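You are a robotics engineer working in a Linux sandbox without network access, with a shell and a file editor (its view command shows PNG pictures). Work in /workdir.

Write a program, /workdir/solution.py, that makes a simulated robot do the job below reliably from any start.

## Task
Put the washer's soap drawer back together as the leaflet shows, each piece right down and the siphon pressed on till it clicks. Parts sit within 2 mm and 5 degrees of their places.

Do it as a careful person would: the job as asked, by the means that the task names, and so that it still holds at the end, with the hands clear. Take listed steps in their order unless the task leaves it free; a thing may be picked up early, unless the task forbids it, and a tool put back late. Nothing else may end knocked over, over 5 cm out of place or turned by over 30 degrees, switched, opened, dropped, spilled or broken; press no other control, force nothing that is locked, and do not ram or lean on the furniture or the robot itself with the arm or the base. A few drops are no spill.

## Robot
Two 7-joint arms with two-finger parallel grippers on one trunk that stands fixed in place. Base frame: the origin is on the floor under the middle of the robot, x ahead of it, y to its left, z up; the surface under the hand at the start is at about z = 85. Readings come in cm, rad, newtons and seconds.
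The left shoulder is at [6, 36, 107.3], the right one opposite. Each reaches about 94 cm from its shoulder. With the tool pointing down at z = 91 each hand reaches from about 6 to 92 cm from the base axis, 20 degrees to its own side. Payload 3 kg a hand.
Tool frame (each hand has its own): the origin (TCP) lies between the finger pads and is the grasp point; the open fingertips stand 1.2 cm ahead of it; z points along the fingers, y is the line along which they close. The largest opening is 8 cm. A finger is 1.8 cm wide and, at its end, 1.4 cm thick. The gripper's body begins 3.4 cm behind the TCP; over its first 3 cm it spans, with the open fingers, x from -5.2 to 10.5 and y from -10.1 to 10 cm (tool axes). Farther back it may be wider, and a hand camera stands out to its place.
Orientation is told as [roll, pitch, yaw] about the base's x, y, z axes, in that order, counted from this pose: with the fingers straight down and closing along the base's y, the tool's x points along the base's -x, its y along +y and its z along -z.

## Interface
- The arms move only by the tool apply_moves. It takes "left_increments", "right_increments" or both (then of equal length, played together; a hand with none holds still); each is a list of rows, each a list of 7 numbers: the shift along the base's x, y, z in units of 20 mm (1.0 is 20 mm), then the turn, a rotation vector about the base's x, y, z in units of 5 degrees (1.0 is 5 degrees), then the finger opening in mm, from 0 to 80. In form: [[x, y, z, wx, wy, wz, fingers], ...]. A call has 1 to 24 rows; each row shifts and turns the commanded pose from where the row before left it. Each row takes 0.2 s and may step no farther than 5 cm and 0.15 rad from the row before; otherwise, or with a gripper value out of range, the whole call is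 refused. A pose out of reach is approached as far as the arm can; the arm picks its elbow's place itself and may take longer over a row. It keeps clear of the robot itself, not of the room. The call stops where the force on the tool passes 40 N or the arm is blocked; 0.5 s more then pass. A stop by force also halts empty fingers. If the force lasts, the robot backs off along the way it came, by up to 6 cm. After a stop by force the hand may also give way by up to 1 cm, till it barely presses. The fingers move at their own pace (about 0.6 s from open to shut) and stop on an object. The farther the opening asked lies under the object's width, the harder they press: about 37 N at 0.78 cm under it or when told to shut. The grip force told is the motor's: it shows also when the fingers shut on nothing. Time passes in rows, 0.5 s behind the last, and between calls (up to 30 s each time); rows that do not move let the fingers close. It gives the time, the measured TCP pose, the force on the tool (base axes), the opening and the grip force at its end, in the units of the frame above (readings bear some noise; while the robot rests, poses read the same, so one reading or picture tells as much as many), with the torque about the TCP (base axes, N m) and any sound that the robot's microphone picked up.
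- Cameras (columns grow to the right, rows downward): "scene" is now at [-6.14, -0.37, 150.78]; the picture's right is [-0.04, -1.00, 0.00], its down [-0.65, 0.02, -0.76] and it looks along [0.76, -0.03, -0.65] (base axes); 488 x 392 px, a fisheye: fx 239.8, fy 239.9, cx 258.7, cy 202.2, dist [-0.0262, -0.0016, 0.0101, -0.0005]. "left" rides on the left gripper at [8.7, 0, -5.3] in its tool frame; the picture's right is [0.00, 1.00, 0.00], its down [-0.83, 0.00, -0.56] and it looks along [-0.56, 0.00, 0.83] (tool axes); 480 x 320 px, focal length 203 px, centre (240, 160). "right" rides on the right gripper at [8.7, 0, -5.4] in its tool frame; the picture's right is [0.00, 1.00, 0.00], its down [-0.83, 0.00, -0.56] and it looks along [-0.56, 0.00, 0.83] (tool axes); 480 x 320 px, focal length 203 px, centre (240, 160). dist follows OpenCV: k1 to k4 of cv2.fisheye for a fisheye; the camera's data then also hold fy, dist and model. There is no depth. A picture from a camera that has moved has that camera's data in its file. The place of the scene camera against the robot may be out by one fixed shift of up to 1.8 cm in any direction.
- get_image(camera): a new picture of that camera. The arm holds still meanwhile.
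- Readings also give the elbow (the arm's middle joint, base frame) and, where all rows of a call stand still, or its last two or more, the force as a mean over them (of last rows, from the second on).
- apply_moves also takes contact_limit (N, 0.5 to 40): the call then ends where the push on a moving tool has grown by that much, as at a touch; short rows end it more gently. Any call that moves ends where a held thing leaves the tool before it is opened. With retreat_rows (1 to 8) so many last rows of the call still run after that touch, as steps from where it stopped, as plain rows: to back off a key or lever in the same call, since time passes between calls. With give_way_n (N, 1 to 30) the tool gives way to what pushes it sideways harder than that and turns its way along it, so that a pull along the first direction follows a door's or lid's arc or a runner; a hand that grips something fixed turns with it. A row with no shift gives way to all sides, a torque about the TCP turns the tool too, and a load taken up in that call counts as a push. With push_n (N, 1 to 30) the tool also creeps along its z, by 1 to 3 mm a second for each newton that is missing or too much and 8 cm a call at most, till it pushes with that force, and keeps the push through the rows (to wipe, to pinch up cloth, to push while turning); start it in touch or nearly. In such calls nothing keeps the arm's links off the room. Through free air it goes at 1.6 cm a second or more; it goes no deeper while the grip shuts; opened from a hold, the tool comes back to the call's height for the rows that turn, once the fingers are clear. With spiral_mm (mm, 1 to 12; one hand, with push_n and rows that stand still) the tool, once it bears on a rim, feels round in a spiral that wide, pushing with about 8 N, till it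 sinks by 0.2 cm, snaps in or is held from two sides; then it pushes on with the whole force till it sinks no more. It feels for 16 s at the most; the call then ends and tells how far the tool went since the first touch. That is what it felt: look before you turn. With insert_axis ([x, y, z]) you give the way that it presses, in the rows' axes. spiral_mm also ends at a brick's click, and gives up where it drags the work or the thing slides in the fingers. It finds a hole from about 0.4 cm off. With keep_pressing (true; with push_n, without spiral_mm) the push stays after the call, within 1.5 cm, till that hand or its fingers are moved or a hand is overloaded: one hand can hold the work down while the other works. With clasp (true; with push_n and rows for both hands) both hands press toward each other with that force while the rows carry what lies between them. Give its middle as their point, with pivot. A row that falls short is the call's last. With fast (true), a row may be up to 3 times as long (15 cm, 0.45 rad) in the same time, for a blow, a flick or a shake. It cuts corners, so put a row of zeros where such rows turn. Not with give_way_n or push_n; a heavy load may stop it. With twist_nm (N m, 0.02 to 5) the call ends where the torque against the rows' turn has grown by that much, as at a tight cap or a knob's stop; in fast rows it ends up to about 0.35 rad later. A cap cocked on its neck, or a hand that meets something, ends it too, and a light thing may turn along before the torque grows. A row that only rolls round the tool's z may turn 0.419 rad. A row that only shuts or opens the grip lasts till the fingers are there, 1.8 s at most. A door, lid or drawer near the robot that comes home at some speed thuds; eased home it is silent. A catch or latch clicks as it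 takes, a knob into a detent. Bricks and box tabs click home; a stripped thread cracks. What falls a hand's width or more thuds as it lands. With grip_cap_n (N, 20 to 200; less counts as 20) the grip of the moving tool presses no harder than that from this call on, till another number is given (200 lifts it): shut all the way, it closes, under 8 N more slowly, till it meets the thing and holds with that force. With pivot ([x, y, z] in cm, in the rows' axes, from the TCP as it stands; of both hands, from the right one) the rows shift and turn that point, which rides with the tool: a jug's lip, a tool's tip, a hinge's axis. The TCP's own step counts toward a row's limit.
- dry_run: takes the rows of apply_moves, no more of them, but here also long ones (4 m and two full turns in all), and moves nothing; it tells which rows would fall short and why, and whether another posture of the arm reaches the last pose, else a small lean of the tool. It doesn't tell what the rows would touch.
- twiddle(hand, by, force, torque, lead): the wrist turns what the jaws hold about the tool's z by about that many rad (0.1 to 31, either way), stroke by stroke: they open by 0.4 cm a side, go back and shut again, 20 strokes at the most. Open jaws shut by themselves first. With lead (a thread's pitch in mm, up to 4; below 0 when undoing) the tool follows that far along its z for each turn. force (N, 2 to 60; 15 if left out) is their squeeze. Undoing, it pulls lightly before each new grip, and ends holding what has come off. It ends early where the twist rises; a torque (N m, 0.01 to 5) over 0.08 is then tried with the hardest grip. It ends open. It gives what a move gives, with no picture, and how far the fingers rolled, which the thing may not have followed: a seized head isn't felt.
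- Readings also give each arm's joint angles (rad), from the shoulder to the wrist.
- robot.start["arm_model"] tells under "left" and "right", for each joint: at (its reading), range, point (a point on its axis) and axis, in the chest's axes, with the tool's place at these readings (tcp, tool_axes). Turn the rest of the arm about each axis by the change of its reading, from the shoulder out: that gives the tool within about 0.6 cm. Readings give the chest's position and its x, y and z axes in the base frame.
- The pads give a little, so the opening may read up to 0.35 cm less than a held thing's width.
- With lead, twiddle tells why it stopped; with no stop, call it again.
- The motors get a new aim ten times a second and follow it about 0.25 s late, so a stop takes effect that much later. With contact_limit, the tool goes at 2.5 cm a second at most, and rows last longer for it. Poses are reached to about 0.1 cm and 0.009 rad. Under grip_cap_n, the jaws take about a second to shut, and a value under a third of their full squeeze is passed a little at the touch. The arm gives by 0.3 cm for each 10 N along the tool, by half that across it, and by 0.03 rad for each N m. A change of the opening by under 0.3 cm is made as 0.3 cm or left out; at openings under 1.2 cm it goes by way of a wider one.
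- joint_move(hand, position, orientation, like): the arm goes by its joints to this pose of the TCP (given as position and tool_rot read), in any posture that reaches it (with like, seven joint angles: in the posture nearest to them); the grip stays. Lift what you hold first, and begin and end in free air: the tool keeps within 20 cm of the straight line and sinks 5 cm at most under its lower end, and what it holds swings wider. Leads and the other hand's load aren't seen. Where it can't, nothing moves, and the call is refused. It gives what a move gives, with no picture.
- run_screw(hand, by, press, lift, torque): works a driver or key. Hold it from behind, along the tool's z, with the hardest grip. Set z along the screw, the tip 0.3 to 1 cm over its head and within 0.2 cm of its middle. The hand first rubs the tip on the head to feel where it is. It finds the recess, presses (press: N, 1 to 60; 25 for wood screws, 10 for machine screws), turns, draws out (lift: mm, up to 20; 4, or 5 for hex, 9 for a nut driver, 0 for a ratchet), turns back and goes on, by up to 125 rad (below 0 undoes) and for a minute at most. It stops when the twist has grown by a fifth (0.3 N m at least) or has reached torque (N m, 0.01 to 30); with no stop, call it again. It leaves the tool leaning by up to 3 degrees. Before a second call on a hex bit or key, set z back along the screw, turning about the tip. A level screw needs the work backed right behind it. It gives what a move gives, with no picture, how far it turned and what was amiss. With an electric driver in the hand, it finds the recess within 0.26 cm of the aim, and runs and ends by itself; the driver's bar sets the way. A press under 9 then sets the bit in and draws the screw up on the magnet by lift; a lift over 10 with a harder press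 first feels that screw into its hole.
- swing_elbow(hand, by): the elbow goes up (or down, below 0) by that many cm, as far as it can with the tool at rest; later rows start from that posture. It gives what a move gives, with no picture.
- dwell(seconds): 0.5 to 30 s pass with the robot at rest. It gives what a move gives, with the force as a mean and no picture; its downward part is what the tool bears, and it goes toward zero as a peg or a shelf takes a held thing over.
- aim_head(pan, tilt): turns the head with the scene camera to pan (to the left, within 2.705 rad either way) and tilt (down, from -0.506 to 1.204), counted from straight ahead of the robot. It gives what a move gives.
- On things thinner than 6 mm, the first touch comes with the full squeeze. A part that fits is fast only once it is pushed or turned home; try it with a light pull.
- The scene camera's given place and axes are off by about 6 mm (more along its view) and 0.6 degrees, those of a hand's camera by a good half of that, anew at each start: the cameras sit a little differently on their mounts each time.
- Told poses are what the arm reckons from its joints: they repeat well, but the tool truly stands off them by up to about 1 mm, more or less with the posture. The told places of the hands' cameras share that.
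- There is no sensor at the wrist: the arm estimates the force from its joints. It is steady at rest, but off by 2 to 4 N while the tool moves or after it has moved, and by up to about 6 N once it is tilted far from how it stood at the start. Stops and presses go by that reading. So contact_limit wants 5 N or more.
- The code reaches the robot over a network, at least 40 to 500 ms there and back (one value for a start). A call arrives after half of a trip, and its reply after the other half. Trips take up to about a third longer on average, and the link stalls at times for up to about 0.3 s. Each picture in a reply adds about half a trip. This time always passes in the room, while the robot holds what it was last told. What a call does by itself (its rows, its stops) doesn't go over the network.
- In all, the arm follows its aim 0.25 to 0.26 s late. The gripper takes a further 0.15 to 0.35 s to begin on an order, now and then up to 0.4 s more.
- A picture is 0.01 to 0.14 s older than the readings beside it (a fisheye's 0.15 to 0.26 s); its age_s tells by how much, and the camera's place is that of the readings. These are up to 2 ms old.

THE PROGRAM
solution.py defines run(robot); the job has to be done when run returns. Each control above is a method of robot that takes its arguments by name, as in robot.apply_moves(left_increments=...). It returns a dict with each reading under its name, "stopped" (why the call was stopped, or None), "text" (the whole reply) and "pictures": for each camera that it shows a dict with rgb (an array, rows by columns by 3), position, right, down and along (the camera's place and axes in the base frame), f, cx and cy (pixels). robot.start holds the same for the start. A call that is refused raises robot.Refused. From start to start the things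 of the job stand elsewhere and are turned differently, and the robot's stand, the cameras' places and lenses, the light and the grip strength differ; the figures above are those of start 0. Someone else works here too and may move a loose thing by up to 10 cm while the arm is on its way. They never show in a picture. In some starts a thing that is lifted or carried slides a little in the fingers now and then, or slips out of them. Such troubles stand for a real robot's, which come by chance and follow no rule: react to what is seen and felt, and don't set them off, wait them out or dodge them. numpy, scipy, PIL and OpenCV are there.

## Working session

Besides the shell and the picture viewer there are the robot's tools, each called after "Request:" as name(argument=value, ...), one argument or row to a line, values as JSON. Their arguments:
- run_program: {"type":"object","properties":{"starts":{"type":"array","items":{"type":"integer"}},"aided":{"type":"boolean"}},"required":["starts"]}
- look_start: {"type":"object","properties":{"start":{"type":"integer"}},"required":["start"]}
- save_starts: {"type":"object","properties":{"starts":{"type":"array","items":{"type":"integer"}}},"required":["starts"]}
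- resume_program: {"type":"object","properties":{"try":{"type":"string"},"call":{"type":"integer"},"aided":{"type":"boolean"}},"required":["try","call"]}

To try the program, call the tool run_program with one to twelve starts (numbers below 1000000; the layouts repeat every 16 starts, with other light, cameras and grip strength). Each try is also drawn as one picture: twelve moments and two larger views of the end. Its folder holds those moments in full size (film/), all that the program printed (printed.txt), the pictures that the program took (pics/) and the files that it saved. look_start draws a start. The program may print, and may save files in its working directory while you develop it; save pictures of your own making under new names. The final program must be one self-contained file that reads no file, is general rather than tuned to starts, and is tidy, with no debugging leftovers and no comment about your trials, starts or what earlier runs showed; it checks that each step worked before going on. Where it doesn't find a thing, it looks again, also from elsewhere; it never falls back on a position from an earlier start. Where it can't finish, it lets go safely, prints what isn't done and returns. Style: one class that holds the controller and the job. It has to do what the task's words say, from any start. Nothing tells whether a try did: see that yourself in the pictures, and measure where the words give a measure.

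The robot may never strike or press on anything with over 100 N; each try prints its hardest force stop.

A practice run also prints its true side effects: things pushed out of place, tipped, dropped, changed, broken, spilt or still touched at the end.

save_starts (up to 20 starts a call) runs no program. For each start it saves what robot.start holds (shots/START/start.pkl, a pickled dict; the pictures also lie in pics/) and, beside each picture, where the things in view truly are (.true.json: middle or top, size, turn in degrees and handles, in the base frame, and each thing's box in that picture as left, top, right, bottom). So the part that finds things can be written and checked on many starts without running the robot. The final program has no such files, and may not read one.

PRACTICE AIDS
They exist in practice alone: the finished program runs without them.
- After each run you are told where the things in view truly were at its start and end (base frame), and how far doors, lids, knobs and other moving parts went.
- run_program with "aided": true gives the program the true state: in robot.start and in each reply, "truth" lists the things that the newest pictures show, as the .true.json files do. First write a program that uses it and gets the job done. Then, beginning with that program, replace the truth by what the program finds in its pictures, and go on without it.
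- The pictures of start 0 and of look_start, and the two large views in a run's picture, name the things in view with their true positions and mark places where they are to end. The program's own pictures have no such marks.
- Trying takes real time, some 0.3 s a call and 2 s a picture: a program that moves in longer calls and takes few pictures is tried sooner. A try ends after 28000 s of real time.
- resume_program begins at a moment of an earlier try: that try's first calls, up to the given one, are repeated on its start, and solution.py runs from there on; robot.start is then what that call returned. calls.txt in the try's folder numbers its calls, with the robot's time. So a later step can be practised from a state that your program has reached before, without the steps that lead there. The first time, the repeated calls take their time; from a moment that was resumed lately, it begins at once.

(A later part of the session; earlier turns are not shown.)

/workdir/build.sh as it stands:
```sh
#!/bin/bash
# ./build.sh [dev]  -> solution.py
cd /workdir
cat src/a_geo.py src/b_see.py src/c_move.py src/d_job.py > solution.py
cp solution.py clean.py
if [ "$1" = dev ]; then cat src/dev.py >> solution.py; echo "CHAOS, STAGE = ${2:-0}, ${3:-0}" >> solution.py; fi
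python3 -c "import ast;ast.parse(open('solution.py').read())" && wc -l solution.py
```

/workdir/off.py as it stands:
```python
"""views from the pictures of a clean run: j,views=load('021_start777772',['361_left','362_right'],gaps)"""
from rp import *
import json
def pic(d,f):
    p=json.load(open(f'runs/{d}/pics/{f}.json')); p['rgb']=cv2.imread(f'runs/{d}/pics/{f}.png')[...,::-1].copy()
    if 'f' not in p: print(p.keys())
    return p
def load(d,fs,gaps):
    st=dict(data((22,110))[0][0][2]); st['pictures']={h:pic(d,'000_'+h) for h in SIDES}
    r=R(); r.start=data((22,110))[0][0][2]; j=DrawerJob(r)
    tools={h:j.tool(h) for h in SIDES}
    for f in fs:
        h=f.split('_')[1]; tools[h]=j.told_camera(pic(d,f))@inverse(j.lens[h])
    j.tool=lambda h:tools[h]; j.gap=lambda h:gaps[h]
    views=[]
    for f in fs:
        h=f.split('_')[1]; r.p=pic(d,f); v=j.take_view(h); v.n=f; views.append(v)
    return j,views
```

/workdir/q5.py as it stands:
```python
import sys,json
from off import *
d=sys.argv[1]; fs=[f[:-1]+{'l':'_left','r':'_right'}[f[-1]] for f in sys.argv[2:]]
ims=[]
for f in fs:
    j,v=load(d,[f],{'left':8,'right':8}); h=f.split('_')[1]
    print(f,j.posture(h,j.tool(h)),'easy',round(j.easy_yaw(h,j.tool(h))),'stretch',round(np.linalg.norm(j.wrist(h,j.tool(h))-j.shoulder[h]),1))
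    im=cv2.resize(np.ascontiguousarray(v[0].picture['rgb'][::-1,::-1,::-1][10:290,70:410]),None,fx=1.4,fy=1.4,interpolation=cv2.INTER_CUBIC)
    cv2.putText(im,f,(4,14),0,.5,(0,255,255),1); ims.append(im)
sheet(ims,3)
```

```bash
cd /workdir && python3 q5.py 035_start6188 252r 270l 271r 294l 295r 321r && cp v/a.png v/b.png && python3 q5.py 035_start6222 179r 200l 201r 214l 215r 244r
```

```text
252_right [ 72.25 -17.68  94.37  29.63  -2.66 -95.53] easy 60 stretch 57.2
270_left [  52.08    4.76   99.76  -33.78   15.47 -114.83] easy -79 stretch 47.1
271_right [ 49.49  -1.12  91.3   33.97 -15.67  65.12] easy 84 stretch 37.5
294_left [  52.65    6.26   98.65  -46.48   21.69 -115.33] easy -78 stretch 47.1
295_right [ 49.3   -1.43  91.25  46.6  -21.83  64.6 ] easy 84 stretch 35.7
321_right [ 62.86 -22.22 103.45  30.07 -17.29  59.95] easy 59 stretch 44.0
179_right [ 76.82 -25.81  94.27  -0.41 -14.48  -1.43] easy 53 stretch 58.1
200_left [ 50.22   6.76  96.   -37.29   0.03 -89.71] easy -78 stretch 38.8
201_right [50.44 -2.65 89.16 37.67  0.21 90.07] easy 82 stretch 40.8
214_left [ 53.24   5.98  96.02 -34.18  15.9   64.67] easy -77 stretch 47.3
215_right [ 49.28  -2.45  89.27  33.77 -15.8   65.09] easy 83 stretch 36.8
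244_right [ 65.39 -26.21 105.52  30.59 -17.43  60.01] easy 54 stretch 46.8
```

View /workdir/v/b.png

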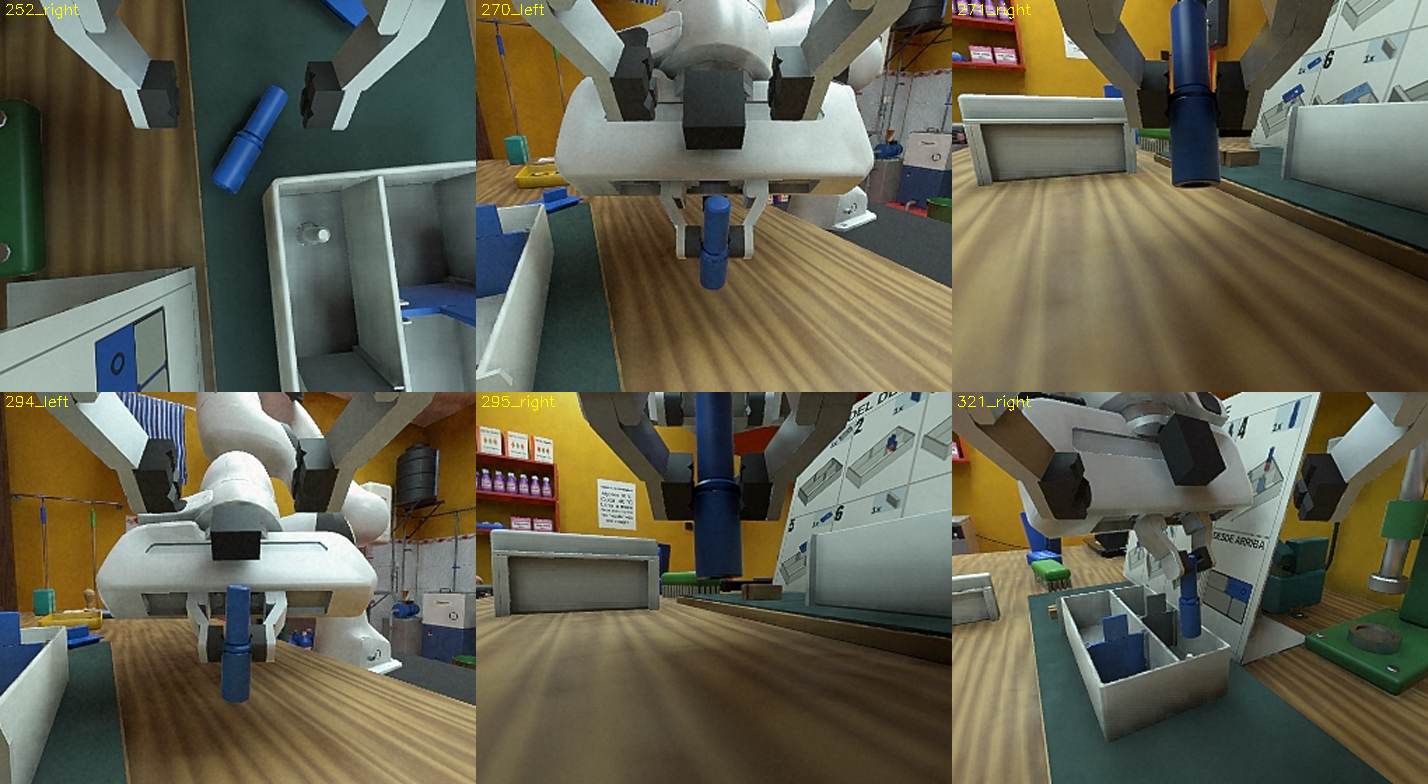

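View /workdir/v/a.png

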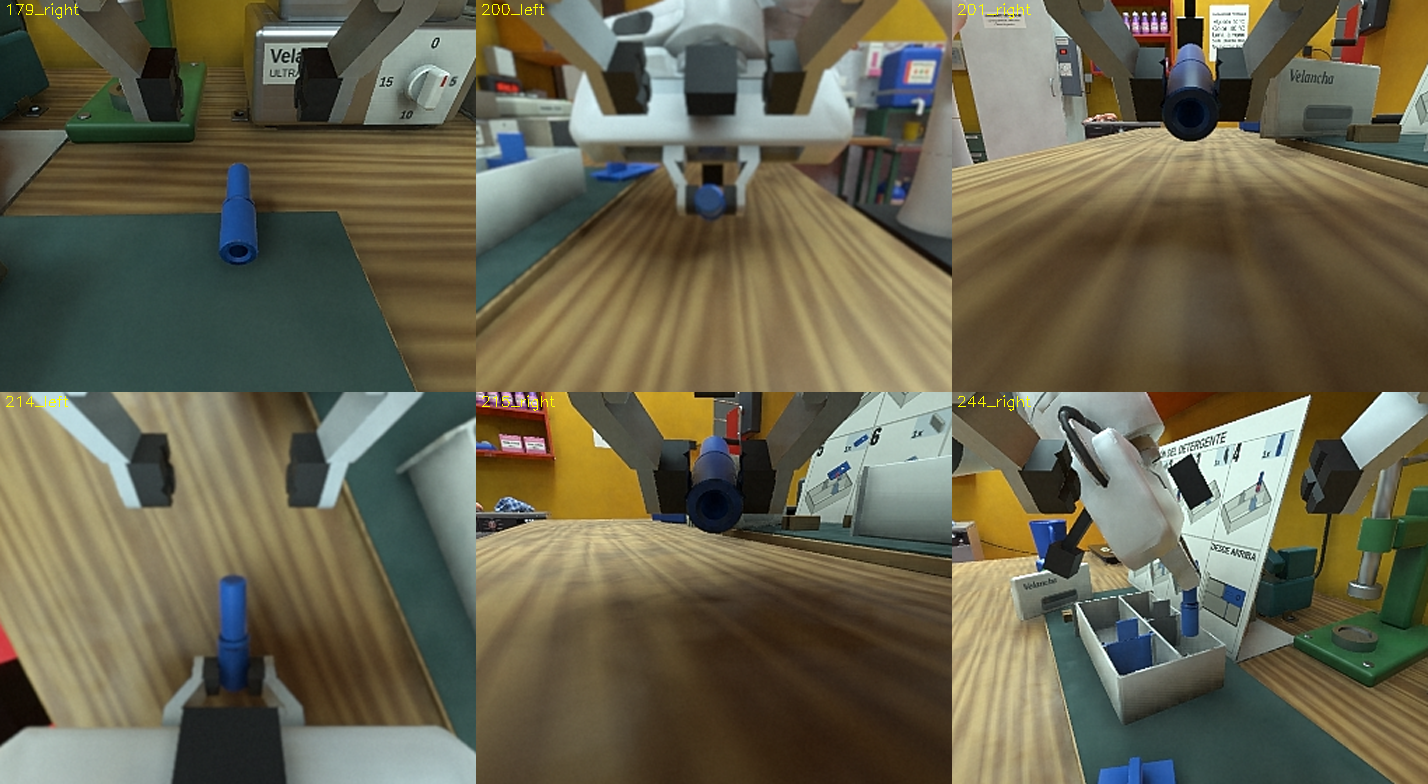

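```bash
cd /workdir && ./build.sh && cp good_033.py solution.py && (python3 t_plan.py 0 16 > plan_after.txt &  python3 t_plan.py 16 50 q > pa1.txt; wait); cut -c1-150 plan_after.txt; echo; cut -c1-260 pa1.txt
```

```text
1759 solution.py
Still running in the background as job /tmp/bash_jobs.1000/776788f247ac (pid 13783).
```

```bash
cd /workdir && cut -c1-150 plan_after.txt; echo; cut -c1-260 pa1.txt
```

```text
0 [55.5 -4. ]  10s sip-l(1.8,2.9) HO cov-r(0.8,1.7) fro-l(1.6,0.2) |  OK
1 [80.5  6. ]  6s sip-r(1.8,1.4) HO cov-r(0.8,0.6) ASIDE cov-r(5.1,2.8) HO fro-l(1.6,0.1) |  OK
2 [70.5  6. ]  6s sip-r(1.8,1.8) HO cov-r(0.8,0.0) fro-l(1.6,0.0) |  OK
3 [70.5 -4. ]  13s sip-r(6.8,1.4) ASIDE sip-r(1.8,0.5) HO cov-r(0.8,0.0) ASIDE cov-r(0.8,1.2) fro-l(1.6,0.0) |  OK
4 [65.5 -9. ]  7s sip-r(1.8,3.4) HO cov-r(0.8,0.0) fro-l(1.6,0.0) |  OK
5 [65.5  6. ]  10s sip-r(1.8,2.5) HO cov-r(0.8,0.0) fro-l(1.6,0.0) |  OK
6 [70.5 -4. ]  13s sip-r(1.4,4.2) ASIDE sip-r(1.8,1.2) HO cov-r(0.8,0.4) fro-l(2.5,5.4) |  OK
7 [70.5  1. ]  6s sip-r(2.3,7.6) HO cov-r(0.8,1.2) fro-l(1.6,0.0) |  OK
8 [70.5  6. ]  8s sip-r(1.8,4.4) HO cov-r(0.8,0.0) fro-l(1.6,0.0) |  OK
9 [70.5  1. ]  7s sip-r(1.8,1.2) HO cov-r(5.1,2.2) HO fro-l(1.6,0.0) |  OK
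10 [65.5  6. ]  11s fro-l(1.6,0.0) ASIDE sip-r(1.8,0.1) HO cov-r(0.8,0.0) fro-l(1.6,0.4) |  OK
11 [60.5  1. ]  7s sip-r(1.8,0.1) HO cov-r(0.8,0.6) fro-l(1.6,0.0) |  OK
12 [65.5 -4. ]  14s HO fro-l(1.6,0.0) ASIDE sip-r(4.3,8.8) HO cov-r(0.8,0.0) ASIDE cov-r(0.8,1.6) fro-l(1.6,0.3) |  OK
13 [65.5 -4. ]  40s SLIDE-sip-r([-0.  -5.5],side,5) sip-r(1.8,5.4) HO cov-r(0.8,1.3) fro-l(1.9,3.1) |  OK
14 [70.5 -4. ]  8s sip-r(1.8,2.7) HO cov-r(0.8,0.0) fro-l(1.6,0.1) |  OK
15 [65.5  1. ]  12s fro-l(1.6,0.8) ASIDE sip-l(1.8,2.0) HO cov-r(0.8,0.6) fro-l(1.6,0.3) |  OK

49 [80.5  6. ] f[-4.8 21.5]141 s[11.  -9.1]-177 c[  3.7 -20.2]5 166s cov-r(3.3,3.4) ASIDE | there is no way to take the siphon. Giving up: there is no w FAIL
```

```bash
cd /workdir && ./build.sh dev
```

```text
1935 solution.py
```

Request:
run_program(
  starts=[6256,6272,6069,6086,6103,6120,6137,6154,6035,6001],
  aided=true,
)

```text
start 6256: the program ran to its end; ended at 1234 s after 592 calls; force stops 0; side effects: none; picture: runs/039_start6256/film.png
truly, at the start (base frame, cm): liquid gate middle [50.3, 11.5, 89.4], turned -90.0 degrees; drawer divider middle [58.8, 11.5, 89.4], turned -90.0 degrees; softener cover middle [66.2, -31.9, 86.8], turned 20.0 degrees; drawer front middle [49.9, 19.7, 89.6], turned 135.0 degrees; softener siphon middle [53.3, -24.9, 87.0], turned 168.0 degrees; button press lever middle [79.3, -20.1, 114.2], turned to -0.0 degrees (shut 0.0, open 45.0); laundry brush middle [51.0, 33.0, 87.1], turned -80.0 degrees; leaflet middle [71.7, 10.0, 99.7], turned -90.0 degrees; press ram middle [80.0, -17.0, 99.8], slid to -0.0 (shut 0.0, open 5.2); button blank middle [51.0, -53.0, 85.9], turned -90.0 degrees; ultrasonic timer middle [75.7, -41.5, 89.6],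 turned to 0.0 degrees (shut 0.0, open 270.0); belt buckle middle [55.5, -54.0, 85.7], turned -90.0 degrees; soap drawer shell middle [55.5, -5.2, 88.6], turned -90.0 degrees; button blank middle [51.0, -57.0, 85.9], turned -90.0 degrees; button tray middle [53.0, -57.0, 86.2], turned -90.0 degrees; drawer kit board middle [55.5, -4.0, 86.2], turned -90.0 degrees
truly, at the end (base frame, cm): liquid gate middle [53.2, -8.7, 89.8], turned 91.0 degrees; drawer divider middle [58.6, -5.2, 89.8], turned -89.0 degrees; softener cover middle [58.6, -10.5, 91.7], turned -89.0 degrees; drawer front middle [55.5, 5.3, 89.8], turned -89.0 degrees; softener siphon middle [58.6, -12.4, 90.1], turned -130.0 degrees; laundry brush middle [51.0, 33.0, 87.1], turned -80.0 degrees; button blank middle [51.0, -53.0, 85.9], turned -90.0 degrees; button blank middle [51.0, -57.0, 85.9], turned -90.0 degrees; laundry soap bar middle [51.0, 50.0, 86.7], turned -75.0 degrees; button tray middle [53.0, -57.0, 86.2], turned -90.0 degrees; button blank middle [51.0, -61.0, 85.9], turned -90.0 degrees; belt buckle middle [55.5, -54.0, 85.7], turned -90.0 degrees; belt buckle middle [55.5, -60.0, 85.7], turned -90.0 degrees; ink pad middle [51.5, -73.0, 85.8], turned -90.0 degrees; ultrasonic timer middle [75.7, -41.5, 89.6], turned to 0.0 degrees (shut 0.0, open 270.0); paid stamp middle [51.0, -83.0, 88.9], turned -90.0 degrees
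truly, parts that move: button press lever turns from 0 (shut) to 45 (open) degrees: -0 at the start, -0 to -0 on the way, -0 at the end; press ram slides from 0 (shut) to 52 (open) mm: -0 at the start, -0 to -0 on the way, -0 at the end; ultrasonic timer turns from 0 (shut) to 270 (open) degrees: 0 at the start, 0 to 0 on the way, 0 at the end; laundry scale tare button slides from 0 (shut) to 2 (open) mm: -0 at the start, -0 to -0 on the way, -0 at the end; print key slides from 0 (shut) to 3 (open) mm: -0 at the start, -0 to -0 on the way, -0 at the end; sealer arm turns from -28 (shut) to 0 (open) degrees: -28 at the start, -28 to -28 on the way, -28 at the end; till key 1 slides from 0 (shut) to 3 (open) mm: -0 at the start, -0 to -0 on the way, -0 at the end; sealer heat dial turns from 0 (shut) to 240 (open) degrees: 0 at the start, 0 to 0 on the way, 0 at the end
[72] Setback: the gate has slipped out of the fingers.
[297] Setback: the siphon has slipped out of the fingers.
[446] Setback: the right hand was stopped: out of reach.
[454] Setback: it found no way there; nothing moved.
[590] The drawer is back together.
[590] cpu 93 calls 590 pictures 88

start 6272: the program ran to its end; ended at 732 s after 399 calls; force stops 0; side effects: none; picture: runs/039_start6272/film.png
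truly, at the start (base frame, cm): liquid gate middle [50.3, 11.5, 89.4], turned -90.0 degrees; drawer divider middle [58.8, 11.5, 89.4], turned -90.0 degrees; softener cover middle [66.2, -31.9, 86.8], turned 20.0 degrees; drawer front middle [49.9, 19.7, 89.6], turned 135.0 degrees; softener siphon middle [53.3, -24.9, 87.0], turned 168.0 degrees; button press lever middle [79.3, -20.1, 114.2], turned to -0.0 degrees (shut 0.0, open 45.0); leaflet middle [71.7, 10.0, 99.7], turned -90.0 degrees; press ram middle [80.0, -17.0, 99.8], slid to -0.0 (shut 0.0, open 5.2); ultrasonic timer middle [75.7, -41.5, 89.6], turned to 0.0 degrees (shut 0.0, open 270.0); soap drawer shell middle [55.5, -5.2, 88.6], turned -90.0 degrees; button blank middle [51.0, -53.0, 85.9], turned -90.0 degrees; laundry brush middle [51.0, 33.0, 87.1], turned -80.0 degrees; belt buckle middle [55.5, -54.0, 85.7], turned -90.0 degrees; drawer kit board middle [55.5, -4.0, 86.2], turned -90.0 degrees; button blank middle [51.0, -57.0, 85.9], turned -90.0 degrees; button tray middle [53.0, -57.0, 86.2], turned -90.0 degrees
truly, at the end (base frame, cm): liquid gate middle [53.2, -8.7, 89.8], turned -90.0 degrees; drawer divider middle [58.5, -5.3, 89.8], turned -90.0 degrees; softener cover middle [58.6, -10.6, 91.7], turned -90.0 degrees; drawer front middle [55.5, 5.2, 89.8], turned -90.0 degrees; softener siphon middle [58.5, -12.5, 90.1], turned -177.0 degrees; laundry brush middle [51.0, 33.0, 87.1], turned -80.0 degrees; button blank middle [51.0, -53.0, 85.9], turned -90.0 degrees; laundry soap bar middle [51.0, 50.0, 86.7], turned -75.0 degrees; button blank middle [51.0, -57.0, 85.9], turned -90.0 degrees; button tray middle [53.0, -57.0, 86.2], turned -90.0 degrees; button blank middle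 [51.0, -61.0, 85.9], turned -90.0 degrees; belt buckle middle [55.5, -54.0, 85.7], turned -90.0 degrees; belt buckle middle [55.5, -60.0, 85.7], turned -90.0 degrees; ink pad middle [51.5, -73.0, 85.8], turned -90.0 degrees; plastic jug middle [53.0, 65.9, 91.3], turned 90.0 degrees; ultrasonic timer middle [75.7, -41.5, 89.6], turned to 0.0 degrees (shut 0.0, open 270.0)
truly, parts that move: button press lever turns from 0 (shut) to 45 (open) degrees: -0 at the start, -0 to -0 on the way, -0 at the end; press ram slides from 0 (shut) to 52 (open) mm: -0 at the start, -0 to -0 on the way, -0 at the end; ultrasonic timer turns from 0 (shut) to 270 (open) degrees: 0 at the start, 0 to 0 on the way, 0 at the end; laundry scale tare button slides from 0 (shut) to 2 (open) mm: -0 at the start, -0 to -0 on the way, -0 at the end; sealer arm turns from -28 (shut) to 0 (open) degrees: -28 at the start, -28 to -28 on the way, -28 at the end; till key 1 slides from 0 (shut) to 3 (open) mm: -0 at the start, -0 to -0 on the way, -0 at the end; till key 4 slides from 0 (shut) to 3 (open) mm: -0 at the start, -0 to -0 on the way, -0 at the end
[262] Setback: the cover has not gone home.
[267] Setback: it found no way there; nothing moved.
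[397] The drawer is back together.
[397] cpu 52 calls 397 pictures 57

start 6069: the program ran to its end; ended at 560 s after 304 calls; force stops 0; side effects: none; picture: runs/039_start6069/film.png
truly, at the start (base frame, cm): liquid gate middle [60.3, 21.5, 89.4], turned -90.0 degrees; drawer divider middle [68.8, 21.5, 89.4], turned -90.0 degrees; softener cover middle [64.3, -22.2, 87.3], turned -75.0 degrees; drawer front middle [60.0, 28.4, 89.6], turned -104.0 degrees; softener siphon middle [67.7, -9.4, 87.0], turned 64.0 degrees; laundry brush middle [61.0, 43.0, 87.1], turned -80.0 degrees; leaflet middle [81.7, 20.0, 99.7], turned -90.0 degrees; button press lever middle [89.3, -10.1, 114.2], turned to -0.0 degrees (shut 0.0, open 45.0); soap drawer shell middle [65.5, 4.8, 88.6], turned -90.0 degrees; button blank middle [61.0, -43.0, 85.9], turned -90.0 degrees; press ram middle [90.0, -7.0, 99.8], slid to -0.0 (shut 0.0, open 5.2); drawer kit board middle [65.5, 6.0, 86.2], turned -90.0 degrees; belt buckle middle [65.5, -44.0, 85.7], turned -90.0 degrees; button blank middle [61.0, -47.0, 85.9], turned -90.0 degrees; ultrasonic timer middle [85.7, -31.5, 89.6], turned to 0.0 degrees (shut 0.0, open 270.0); button tray middle [63.0, -47.0, 86.2], turned -90.0 degrees
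truly, at the end (base frame, cm): liquid gate middle [63.2, 1.2, 89.8], turned -90.0 degrees; drawer divider middle [68.5, 4.8, 89.8], turned -90.0 degrees; softener cover middle [68.6, -0.4, 91.7], turned -90.0 degrees; drawer front middle [65.5, 15.2, 89.8], turned -90.0 degrees; softener siphon middle [68.5, -2.4, 90.1], turned -178.0 degrees; laundry brush middle [61.0, 43.0, 87.1], turned -80.0 degrees; button blank middle [61.0, -43.0, 85.9], turned -90.0 degrees; laundry soap bar middle [61.0, 60.0, 86.7], turned -75.0 degrees; button blank middle [61.0, -47.0, 85.9], turned -90.0 degrees; button tray middle [63.0, -47.0, 86.2], turned -90.0 degrees; button blank middle [61.0, -51.0, 85.9], turned -90.0 degrees; belt buckle middle [65.5, -44.0, 85.7], turned -90.0 degrees; belt buckle middle [65.5, -50.0, 85.7], turned -90.0 degrees; ink pad middle [61.5, -63.0, 85.8], turned -90.0 degrees; plastic jug middle [63.0, 75.9, 91.3], turned 90.0 degrees; ultrasonic timer middle [85.7, -31.5, 89.6], turned to 0.0 degrees (shut 0.0, open 270.0)
truly, parts that move: button press lever turns from 0 (shut) to 45 (open) degrees: -0 at the start, -0 to -0 on the way, -0 at the end; press ram slides from 0 (shut) to 52 (open) mm: -0 at the start, -0 to -0 on the way, -0 at the end; ultrasonic timer turns from 0 (shut) to 270 (open) degrees: 0 at the start, 0 to 0 on the way, 0 at the end; laundry scale tare button slides from 0 (shut) to 2 (open) mm: -0 at the start, -0 to -0 on the way, -0 at the end; sealer arm turns from -28 (shut) to 0 (open) degrees: -28 at the start, -28 to -28 on the way, -28 at the end; print key slides from 0 (shut) to 3 (open) mm: -0 at the start, -0 to -0 on the way, -0 at the end; printer switch turns from 0 (shut) to 50 (open) degrees: -0 at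 the start, -0 to -0 on the way, -0 at the end
[304] The drawer is back together.
[304] cpu 45 calls 304 pictures 48

start 6086: the program ran to its end; ended at 836 s after 452 calls; force stops 0; side effects: none; picture: runs/039_start6086/film.png
truly, at the start (base frame, cm): liquid gate middle [65.3, 11.5, 89.4], turned -90.0 degrees; drawer divider middle [73.8, 11.5, 89.4], turned -90.0 degrees; softener cover middle [68.2, -31.3, 87.3], turned -23.0 degrees; drawer front middle [75.7, 21.7, 89.6], turned 170.0 degrees; softener siphon middle [85.5, -17.4, 85.9], turned -129.0 degrees; laundry brush middle [66.0, 33.0, 87.1], turned -80.0 degrees; leaflet middle [86.7, 10.0, 99.7], turned -90.0 degrees; laundry soap bar middle [66.0, 50.0, 86.7], turned -75.0 degrees; soap drawer shell middle [70.5, -5.2, 88.6], turned -90.0 degrees; print key middle [96.0, 37.0, 95.7], slid to -0.0 (shut 0.0, open 0.3); drawer kit board middle [70.5, -4.0, 86.2], turned -90.0 degrees; printer switch middle [96.3, 43.0, 96.5], turned to -0.0 degrees (shut 0.0, open 50.0); laundry scale tare button middle [83.7, 54.6, 88.1], slid to -0.0 (shut 0.0, open 0.2); button blank middle [66.0, -53.0, 85.9], turned -90.0 degrees
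truly, at the end (base frame, cm): liquid gate middle [68.2, -8.8, 89.8], turned -90.0 degrees; drawer divider middle [73.6, -5.3, 89.8], turned -90.0 degrees; softener cover middle [73.6, -10.6, 91.7], turned -90.0 degrees; drawer front middle [70.5, 5.3, 89.8], turned -90.0 degrees; softener siphon middle [73.6, -12.4, 90.1], turned 138.0 degrees; laundry brush middle [66.0, 33.0, 87.1], turned -80.0 degrees; button blank middle [66.0, -53.0, 85.9], turned -90.0 degrees; laundry soap bar middle [66.0, 50.0, 86.7], turned -75.0 degrees; button blank middle [66.0, -57.0, 85.9], turned -90.0 degrees; button tray middle [68.0, -57.0, 86.2], turned -90.0 degrees; button blank middle [66.0, -61.0, 85.9], turned -90.0 degrees; belt buckle middle [70.5, -54.0, 85.7], turned -90.0 degrees; belt buckle middle [70.5, -60.0, 85.7], turned -90.0 degrees; ink pad middle [66.5, -73.0, 85.8], turned -90.0 degrees; plastic jug middle [68.0, 65.9, 91.3], turned 90.0 degrees
truly, parts that move: print key slides from 0 (shut) to 3 (open) mm: -0 at the start, -0 to -0 on the way, -0 at the end; printer switch turns from 0 (shut) to 50 (open) degrees: -0 at the start, -0 to -0 on the way, -0 at the end; laundry scale tare button slides from 0 (shut) to 2 (open) mm: -0 at the start, -0 to -0 on the way, -0 at the end; button press lever turns from 0 (shut) to 45 (open) degrees: -0 at the start, -0 to -0 on the way, -0 at the end; press ram slides from 0 (shut) to 52 (open) mm: -0 at the start, -0 to -0 on the way, -0 at the end; ultrasonic timer turns from 0 (shut) to 270 (open) degrees: 0 at the start, 0 to 0 on the way, 0 at the end; sealer arm turns from -28 (shut) to 0 (open) degrees: -28 at the start, -28 to -28 on the way, -28 at the end; till drawer slides from 0 (shut) to 140 (open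) mm: 0 at the start, 0 to 0 on the way, 0 at the end
[74] Setback: the gate has slipped out of the fingers.
[255] Setback: the siphon has slipped out of the fingers.
[419] Setback: the front has slid in the fingers.
[452] The drawer is back together.
[452] cpu 81 calls 452 pictures 72

start 6103: the program ran to its end; ended at 627 s after 313 calls; force stops 0; side effects: none; picture: runs/039_start6103/film.png
truly, at the start (base frame, cm): liquid gate middle [65.3, 16.5, 89.4], turned -90.0 degrees; drawer divider middle [73.8, 16.5, 89.4], turned -90.0 degrees; softener cover middle [72.5, -20.5, 87.3], turned 12.0 degrees; drawer front middle [64.1, 23.8, 89.6], turned 124.0 degrees; softener siphon middle [82.1, -19.3, 86.4], turned 116.0 degrees; button press lever middle [94.3, -15.1, 114.2], turned to -0.0 degrees (shut 0.0, open 45.0); button blank middle [66.0, -48.0, 85.9], turned -90.0 degrees; belt buckle middle [70.5, -49.0, 85.7], turned -90.0 degrees; laundry brush middle [66.0, 38.0, 87.1], turned -80.0 degrees; button blank middle [66.0, -52.0, 85.9], turned -90.0 degrees; button tray middle [68.0, -52.0, 86.2], turned -90.0 degrees; leaflet middle [86.7, 15.0, 99.7], turned -90.0 degrees; ultrasonic timer middle [90.7, -36.5, 89.6], turned to 0.0 degrees (shut 0.0, open 270.0); press ram middle [95.0, -12.0, 99.8], slid to -0.0 (shut 0.0, open 5.2); button blank middle [66.0, -56.0, 85.9], turned -90.0 degrees; soap drawer shell middle [70.5, -0.2, 88.6], turned -90.0 degrees
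truly, at the end (base frame, cm): liquid gate middle [68.2, -3.6, 89.8], turned -90.0 degrees; drawer divider middle [73.5, -0.1, 89.8], turned -89.0 degrees; softener cover middle [73.5, -5.3, 91.7], turned -90.0 degrees; drawer front middle [70.5, 10.3, 89.8], turned -90.0 degrees; softener siphon middle [73.5, -7.3, 90.1], turned 147.0 degrees; laundry brush middle [66.0, 38.0, 87.1], turned -80.0 degrees; button blank middle [66.0, -48.0, 85.9], turned -90.0 degrees; laundry soap bar middle [66.0, 55.0, 86.7], turned -75.0 degrees; button blank middle [66.0, -52.0, 85.9], turned -90.0 degrees; button tray middle [68.0, -52.0, 86.2], turned -90.0 degrees; button blank middle [66.0, -56.0, 85.9], turned -90.0 degrees; belt buckle middle [70.5, -49.0, 85.7], turned -90.0 degrees; belt buckle middle [70.5, -55.0, 85.7], turned -90.0 degrees; ink pad middle [66.5, -68.0, 85.8], turned -90.0 degrees; plastic jug middle [68.0, 70.9, 91.3], turned 90.0 degrees; paid stamp middle [66.0, -78.0, 88.9], turned -90.0 degrees
truly, parts that move: button press lever turns from 0 (shut) to 45 (open) degrees: -0 at the start, -0 to -0 on the way, -0 at the end; ultrasonic timer turns from 0 (shut) to 270 (open) degrees: 0 at the start, 0 to 0 on the way, 0 at the end; press ram slides from 0 (shut) to 52 (open) mm: -0 at the start, -0 to -0 on the way, -0 at the end; laundry scale tare button slides from 0 (shut) to 2 (open) mm: -0 at the start, -0 to -0 on the way, -0 at the end; printer switch turns from 0 (shut) to 50 (open) degrees: -0 at the start, -0 to -0 on the way, -0 at the end; till key 2 slides from 0 (shut) to 3 (open) mm: -0 at the start, -0 to -0 on the way, -0 at the end; sealer arm turns from -28 (shut) to 0 (open) degrees: -28 at the start, -28 to -28 on the way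, -28 at the end; till drawer slides from 0 (shut) to 140 (open) mm: 0 at the start, 0 to 0 on the way, 0 at the end
[313] The drawer is back together.
[313] cpu 42 calls 313 pictures 48

start 6120: the program ran to its end; ended at 617 s after 341 calls; force stops 0; side effects: none; picture: runs/039_start6120/film.png
truly, at the start (base frame, cm): liquid gate middle [65.3, 21.5, 89.4], turned -90.0 degrees; drawer divider middle [73.8, 21.5, 89.4], turned -90.0 degrees; softener cover middle [62.9, -12.3, 87.3], turned -108.0 degrees; drawer front middle [70.0, 29.0, 89.6], turned -64.0 degrees; softener siphon middle [79.5, -10.2, 87.0], turned 102.0 degrees; laundry brush middle [66.0, 43.0, 87.1], turned -80.0 degrees; soap drawer shell middle [70.5, 4.8, 88.6], turned -90.0 degrees; leaflet middle [86.7, 20.0, 99.7], turned -90.0 degrees; laundry soap bar middle [66.0, 60.0, 86.7], turned -75.0 degrees; drawer kit board middle [70.5, 6.0, 86.2], turned -90.0 degrees; button blank middle [66.0, -43.0, 85.9], turned -90.0 degrees
truly, at the end (base frame, cm): liquid gate middle [68.2, 1.2, 89.8], turned 91.0 degrees; drawer divider middle [73.5, 4.8, 89.8], turned -89.0 degrees; softener cover middle [73.5, -0.4, 91.7], turned -89.0 degrees; drawer front middle [70.3, 15.2, 89.8], turned -89.0 degrees; softener siphon middle [73.6, -2.4, 90.1], turned 155.0 degrees; laundry brush middle [66.0, 43.0, 87.1], turned -80.0 degrees; button blank middle [66.0, -43.0, 85.9], turned -90.0 degrees; laundry soap bar middle [66.0, 60.0, 86.7], turned -75.0 degrees; button blank middle [66.0, -47.0, 85.9], turned -90.0 degrees; button tray middle [68.0, -47.0, 86.2], turned -90.0 degrees; button blank middle [66.0, -51.0, 85.9], turned -90.0 degrees; belt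 buckle middle [70.5, -44.0, 85.7], turned -90.0 degrees; belt buckle middle [70.5, -50.0, 85.7], turned -90.0 degrees; ink pad middle [66.5, -63.0, 85.8], turned -90.0 degrees; plastic jug middle [68.0, 75.9, 91.3], turned 90.0 degrees
truly, parts that move: laundry scale tare button slides from 0 (shut) to 2 (open) mm: -0 at the start, -0 to -0 on the way, -0 at the end; button press lever turns from 0 (shut) to 45 (open) degrees: -0 at the start, -0 to -0 on the way, -0 at the end; press ram slides from 0 (shut) to 52 (open) mm: -0 at the start, -0 to -0 on the way, -0 at the end; ultrasonic timer turns from 0 (shut) to 270 (open) degrees: 0 at the start, 0 to 0 on the way, 0 at the end; till key 3 slides from 0 (shut) to 3 (open) mm: -0 at the start, -0 to -0 on the way, -0 at the end; sealer arm turns from -28 (shut) to 0 (open) degrees: -28 at the start, -28 to -28 on the way, -28 at the end; till key 1 slides from 0 (shut) to 3 (open) mm: -0 at the start, -0 to -0 on the way, -0 at the end; printer switch turns from 0 (shut) to 50 (open) degrees: -0 at the start, -0 to -0 on the way, -0 at the end
[147] Setback: not where it was: siphon.
[341] The drawer is back together.
[341] cpu 49 calls 341 pictures 53

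start 6137: the program ran to its end; ended at 740 s after 386 calls; force stops 0; side effects: none; picture: runs/039_start6137/film.png
truly, at the start (base frame, cm): liquid gate middle [65.3, 16.5, 89.4], turned -90.0 degrees; drawer divider middle [73.8, 16.5, 89.4], turned -90.0 degrees; softener cover middle [80.6, -19.7, 87.2], turned 154.0 degrees; drawer front middle [66.5, 25.3, 89.6], turned -88.0 degrees; softener siphon middle [61.4, -20.3, 87.0], turned 110.0 degrees; laundry brush middle [66.0, 38.0, 87.1], turned -80.0 degrees; button press lever middle [94.3, -15.1, 114.2], turned to -0.0 degrees (shut 0.0, open 45.0); soap drawer shell middle [70.5, -0.2, 88.6], turned -90.0 degrees; leaflet middle [86.7, 15.0, 99.7], turned -90.0 degrees; laundry soap bar middle [66.0, 55.0, 86.7], turned -75.0 degrees; press ram middle [95.0, -12.0, 99.8], slid to -0.0 (shut 0.0, open 5.2); drawer kit board middle [70.5, 1.0, 86.2], turned -90.0 degrees; print key middle [96.0, 42.0, 95.7], slid to -0.0 (shut 0.0, open 0.3); ultrasonic timer middle [90.7, -36.5, 89.6], turned to 0.0 degrees (shut 0.0, open 270.0)
truly, at the end (base frame, cm): liquid gate middle [68.1, -3.7, 89.8], turned -90.0 degrees; drawer divider middle [73.5, -0.3, 89.8], turned -90.0 degrees; softener cover middle [73.3, -5.4, 91.7], turned -90.0 degrees; drawer front middle [70.5, 10.2, 89.8], turned -90.0 degrees; softener siphon middle [73.4, -7.5, 90.1], turned 15.0 degrees; laundry brush middle [66.0, 38.0, 87.1], turned -80.0 degrees; button blank middle [66.0, -48.0, 85.9], turned -90.0 degrees; laundry soap bar middle [66.0, 55.0, 86.7], turned -75.0 degrees; button blank middle [66.0, -52.0, 85.9], turned -90.0 degrees; button tray middle [68.0, -52.0, 86.2], turned -90.0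 degrees; button blank middle [66.0, -56.0, 85.9], turned -90.0 degrees; belt buckle middle [70.5, -49.0, 85.7], turned -90.0 degrees; belt buckle middle [70.5, -55.0, 85.7], turned -90.0 degrees; ink pad middle [66.5, -68.0, 85.8], turned -90.0 degrees; plastic jug middle [68.0, 70.9, 91.3], turned 90.0 degrees
truly, parts that move: button press lever turns from 0 (shut) to 45 (open) degrees: -0 at the start, -0 to -0 on the way, -0 at the end; press ram slides from 0 (shut) to 52 (open) mm: -0 at the start, -0 to -0 on the way, -0 at the end; print key slides from 0 (shut) to 3 (open) mm: -0 at the start, -0 to -0 on the way, -0 at the end; ultrasonic timer turns from 0 (shut) to 270 (open) degrees: 0 at the start, 0 to 0 on the way, 0 at the end; laundry scale tare button slides from 0 (shut) to 2 (open) mm: -0 at the start, -0 to -0 on the way, -0 at the end; printer switch turns from 0 (shut) to 50 (open) degrees: -0 at the start, -0 to -0 on the way, -0 at the end; sealer arm turns from -28 (shut) to 0 (open) degrees: -28 at the start, -28 to -28 on the way, -28 at the end; till key 7 slides from 0 (shut) to 3 (open) mm: -0 at the start, -0 to -0 on the way, -0 at the end
[180] Setback: the siphon has slipped out of the fingers.
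[386] The drawer is back together.
[386] cpu 57 calls 386 pictures 59

start 6154: the program ran to its end; ended at 675 s after 342 calls; force stops 0; side effects: none; picture: runs/039_start6154/film.png
truly, at the start (base frame, cm): liquid gate middle [60.3, 21.5, 89.4], turned -90.0 degrees; drawer divider middle [68.8, 21.5, 89.4], turned -90.0 degrees; softener cover middle [57.0, -16.8, 87.3], turned -136.0 degrees; drawer front middle [62.6, 26.0, 89.6], turned 78.0 degrees; softener siphon middle [67.6, -16.4, 87.0], turned -171.0 degrees; button press lever middle [89.3, -10.1, 114.2], turned to -0.0 degrees (shut 0.0, open 45.0); leaflet middle [81.7, 20.0, 99.7], turned -90.0 degrees; laundry brush middle [61.0, 43.0, 87.1], turned -80.0 degrees; soap drawer shell middle [65.5, 4.8, 88.6], turned -90.0 degrees; press ram middle [90.0, -7.0, 99.8], slid to -0.0 (shut 0.0, open 5.2); drawer kit board middle [65.5, 6.0, 86.2], turned -90.0 degrees; ultrasonic timer middle [85.7, -31.5, 89.6], turned to 0.0 degrees (shut 0.0, open 270.0); button blank middle [61.0, -43.0, 85.9], turned -90.0 degrees; belt buckle middle [65.5, -44.0, 85.7], turned -90.0 degrees
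truly, at the end (base frame, cm): liquid gate middle [63.3, 1.3, 89.8], turned -90.0 degrees; drawer divider middle [68.6, 4.8, 89.8], turned -89.0 degrees; softener cover middle [68.7, -0.3, 91.7], turned -90.0 degrees; drawer front middle [65.5, 15.3, 89.8], turned -90.0 degrees; softener siphon middle [68.6, -2.4, 90.1], turned -144.0 degrees; laundry brush middle [61.0, 43.0, 87.1], turned -80.0 degrees; button blank middle [61.0, -43.0, 85.9], turned -90.0 degrees; laundry soap bar middle [61.0, 60.0, 86.7], turned -75.0 degrees; button blank middle [61.0, -47.0, 85.9], turned -90.0 degrees; button tray middle [63.0, -47.0, 86.2], turned -90.0 degrees; button blank middle [61.0, -51.0, 85.9], turned -90.0 degrees; belt buckle middle [65.5, -44.0, 85.7], turned -90.0 degrees; belt buckle middle [65.5, -50.0, 85.7], turned -90.0 degrees; ink pad middle [61.5, -63.0, 85.8], turned -90.0 degrees; plastic jug middle [63.0, 75.9, 91.3], turned 90.0 degrees; ultrasonic timer middle [85.7, -31.5, 89.6], turned to 0.0 degrees (shut 0.0, open 270.0)
truly, parts that move: button press lever turns from 0 (shut) to 45 (open) degrees: -0 at the start, -0 to -0 on the way, -0 at the end; press ram slides from 0 (shut) to 52 (open) mm: -0 at the start, -0 to -0 on the way, -0 at the end; ultrasonic timer turns from 0 (shut) to 270 (open) degrees: 0 at the start, 0 to 0 on the way, 0 at the end; laundry scale tare button slides from 0 (shut) to 2 (open) mm: -0 at the start, -0 to -0 on the way, -0 at the end; printer switch turns from 0 (shut) to 50 (open) degrees: -0 at the start, -0 to -0 on the way, -0 at the end; sealer arm turns from -28 (shut) to 0 (open) degrees: -28 at the start, -28 to -28 on the way, -28 at the end
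[342] The drawer is back together.
[342] cpu 55 calls 342 pictures 53

start 6035: the program ran to its end; ended at 786 s after 438 calls; force stops 0; side effects: none; picture: runs/039_start6035/film.png
truly, at the start (base frame, cm): liquid gate middle [65.3, 11.5, 89.4], turned -90.0 degrees; drawer divider middle [73.8, 11.5, 89.4], turned -90.0 degrees; softener cover middle [63.3, -31.2, 87.4], turned 46.0 degrees; drawer front middle [62.3, 20.7, 89.6], turned -68.0 degrees; softener siphon middle [87.3, -27.5, 85.9], turned -11.0 degrees; laundry brush middle [66.0, 33.0, 87.1], turned -80.0 degrees; leaflet middle [86.7, 10.0, 99.7], turned -90.0 degrees; soap drawer shell middle [70.5, -5.2, 88.6], turned -90.0 degrees; drawer kit board middle [70.5, -4.0, 86.2], turned -90.0 degrees; button press lever middle [94.3, -20.1, 114.2], turned to -0.0 degrees (shut 0.0, open 45.0)
truly, at the end (base frame, cm): liquid gate middle [68.2, -8.8, 89.8], turned -90.0 degrees; drawer divider middle [73.5, -5.2, 89.8], turned -90.0 degrees; softener cover middle [73.6, -10.4, 91.7], turned -90.0 degrees; drawer front middle [70.5, 5.3, 89.8], turned -90.0 degrees; softener siphon middle [73.6, -12.4, 90.1], turned 119.0 degrees; laundry brush middle [66.0, 33.0, 87.1], turned -80.0 degrees; button blank middle [66.0, -53.0, 85.9], turned -90.0 degrees; laundry soap bar middle [66.0, 50.0, 86.7], turned -75.0 degrees; button blank middle [66.0, -57.0, 85.9], turned -90.0 degrees; button tray middle [68.0, -57.0, 86.2], turned -90.0 degrees; button blank middle [66.0, -61.0, 85.9], turned -90.0 degrees; belt buckle middle [70.5, -54.0, 85.7], turned -90.0 degrees; belt buckle middle [70.5, -60.0, 85.7], turned -90.0 degrees; ink pad middle [66.5, -73.0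, 85.8], turned -90.0 degrees; plastic jug middle [68.0, 65.9, 91.3], turned 90.0 degrees
truly, parts that move: button press lever turns from 0 (shut) to 45 (open) degrees: -0 at the start, -0 to -0 on the way, -0 at the end; laundry scale tare button slides from 0 (shut) to 2 (open) mm: -0 at the start, -0 to -0 on the way, -0 at the end; press ram slides from 0 (shut) to 52 (open) mm: -0 at the start, -0 to -0 on the way, -0 at the end; ultrasonic timer turns from 0 (shut) to 270 (open) degrees: 0 at the start, 0 to 0 on the way, 0 at the end; sealer arm turns from -28 (shut) to 0 (open) degrees: -28 at the start, -28 to -28 on the way, -28 at the end; printer switch turns from 0 (shut) to 50 (open) degrees: -0 at the start, -0 to -0 on the way, -0 at the end; till drawer slides from 0 (shut) to 140 (open) mm: 0 at the start, 0 to 0 on the way, 0 at the end; till key 1 slides from 0 (shut) to 3 (open) mm: -0 at the start, -0 to -0 on the way, -0 at the end
[153] Setback: the fingers missed the siphon.
[380] Setback: the front has slipped out of the fingers.
[438] The drawer is back together.
[438] cpu 75 calls 438 pictures 68

start 6001: the program ran to its end; ended at 796 s after 438 calls; force stops 0; side effects: none; picture: runs/039_start6001/film.png
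truly, at the start (base frame, cm): liquid gate middle [75.3, 21.5, 89.4], turned -90.0 degrees; drawer divider middle [83.8, 21.5, 89.4], turned -90.0 degrees; softener cover middle [75.2, -11.9, 87.3], turned -46.0 degrees; drawer front middle [81.3, 28.7, 89.6], turned -49.0 degrees; softener siphon middle [81.5, -20.8, 87.0], turned 6.0 degrees; button blank middle [76.0, -43.0, 85.9], turned -90.0 degrees; button blank middle [76.0, -47.0, 85.9], turned -90.0 degrees; belt buckle middle [80.5, -44.0, 85.7], turned -90.0 degrees; button tray middle [78.0, -47.0, 86.2], turned -90.0 degrees; laundry brush middle [76.0, 43.0, 87.1], turned -80.0 degrees; button blank middle [76.0, -51.0, 85.9], turned -90.0 degrees; button press lever middle [104.3, -10.1, 114.2], turned to -0.0 degrees (shut 0.0, open 45.0); belt buckle middle [80.5, -50.0, 85.7], turned -90.0 degrees
truly, at the end (base frame, cm): liquid gate middle [78.1, 1.2, 89.8], turned -90.0 degrees; drawer divider middle [83.4, 4.8, 89.8], turned 90.0 degrees; softener cover middle [83.4, -0.4, 91.7], turned -90.0 degrees; drawer front middle [80.4, 15.2, 89.8], turned -90.0 degrees; softener siphon middle [83.5, -2.5, 90.1], turned -53.0 degrees; laundry brush middle [76.0, 43.0, 87.1], turned -80.0 degrees; button blank middle [76.0, -43.0, 85.9], turned -90.0 degrees; button blank middle [76.0, -47.0, 85.9], turned -90.0 degrees; laundry soap bar middle [76.0, 60.0, 86.7], turned -75.0 degrees; button blank middle [76.0, -51.0, 85.9], turned -90.0 degrees; button tray middle [78.0, -47.0, 86.2], turned -90.0 degrees; belt buckle middle [80.5, -44.0, 85.7], turned -90.0 degrees; belt buckle middle [80.5, -50.0, 85.7], turned -90.0 degrees; ink pad middle [76.5, -63.0, 85.8], turned -90.0 degrees
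truly, parts that move: button press lever turns from 0 (shut) to 45 (open) degrees: -0 at the start, -0 to -0 on the way, -0 at the end; press ram slides from 0 (shut) to 52 (open) mm: -0 at the start, -0 to -0 on the way, -0 at the end; ultrasonic timer turns from 0 (shut) to 270 (open) degrees: 0 at the start, 0 to 0 on the way, 0 at the end; till key 2 slides from 0 (shut) to 3 (open) mm: -0 at the start, -0 to -0 on the way, -0 at the end; till key 5 slides from 0 (shut) to 3 (open) mm: -0 at the start, -0 to -0 on the way, -0 at the end; sealer arm turns from -28 (shut) to 0 (open) degrees: -28 at the start, -28 to -28 on the way, -28 at the end; printer switch turns from 0 (shut) to 50 (open) degrees: -0 at the start, -0 to -0 on the way, -0 at the end
[114] Setback: the divider has slipped out of the fingers.
[228] Setback: the siphon has slipped out of the fingers.
[381] Setback: the front has slipped out of the fingers.
[438] The drawer is back together.
[438] cpu 64 calls 438 pictures 67
```

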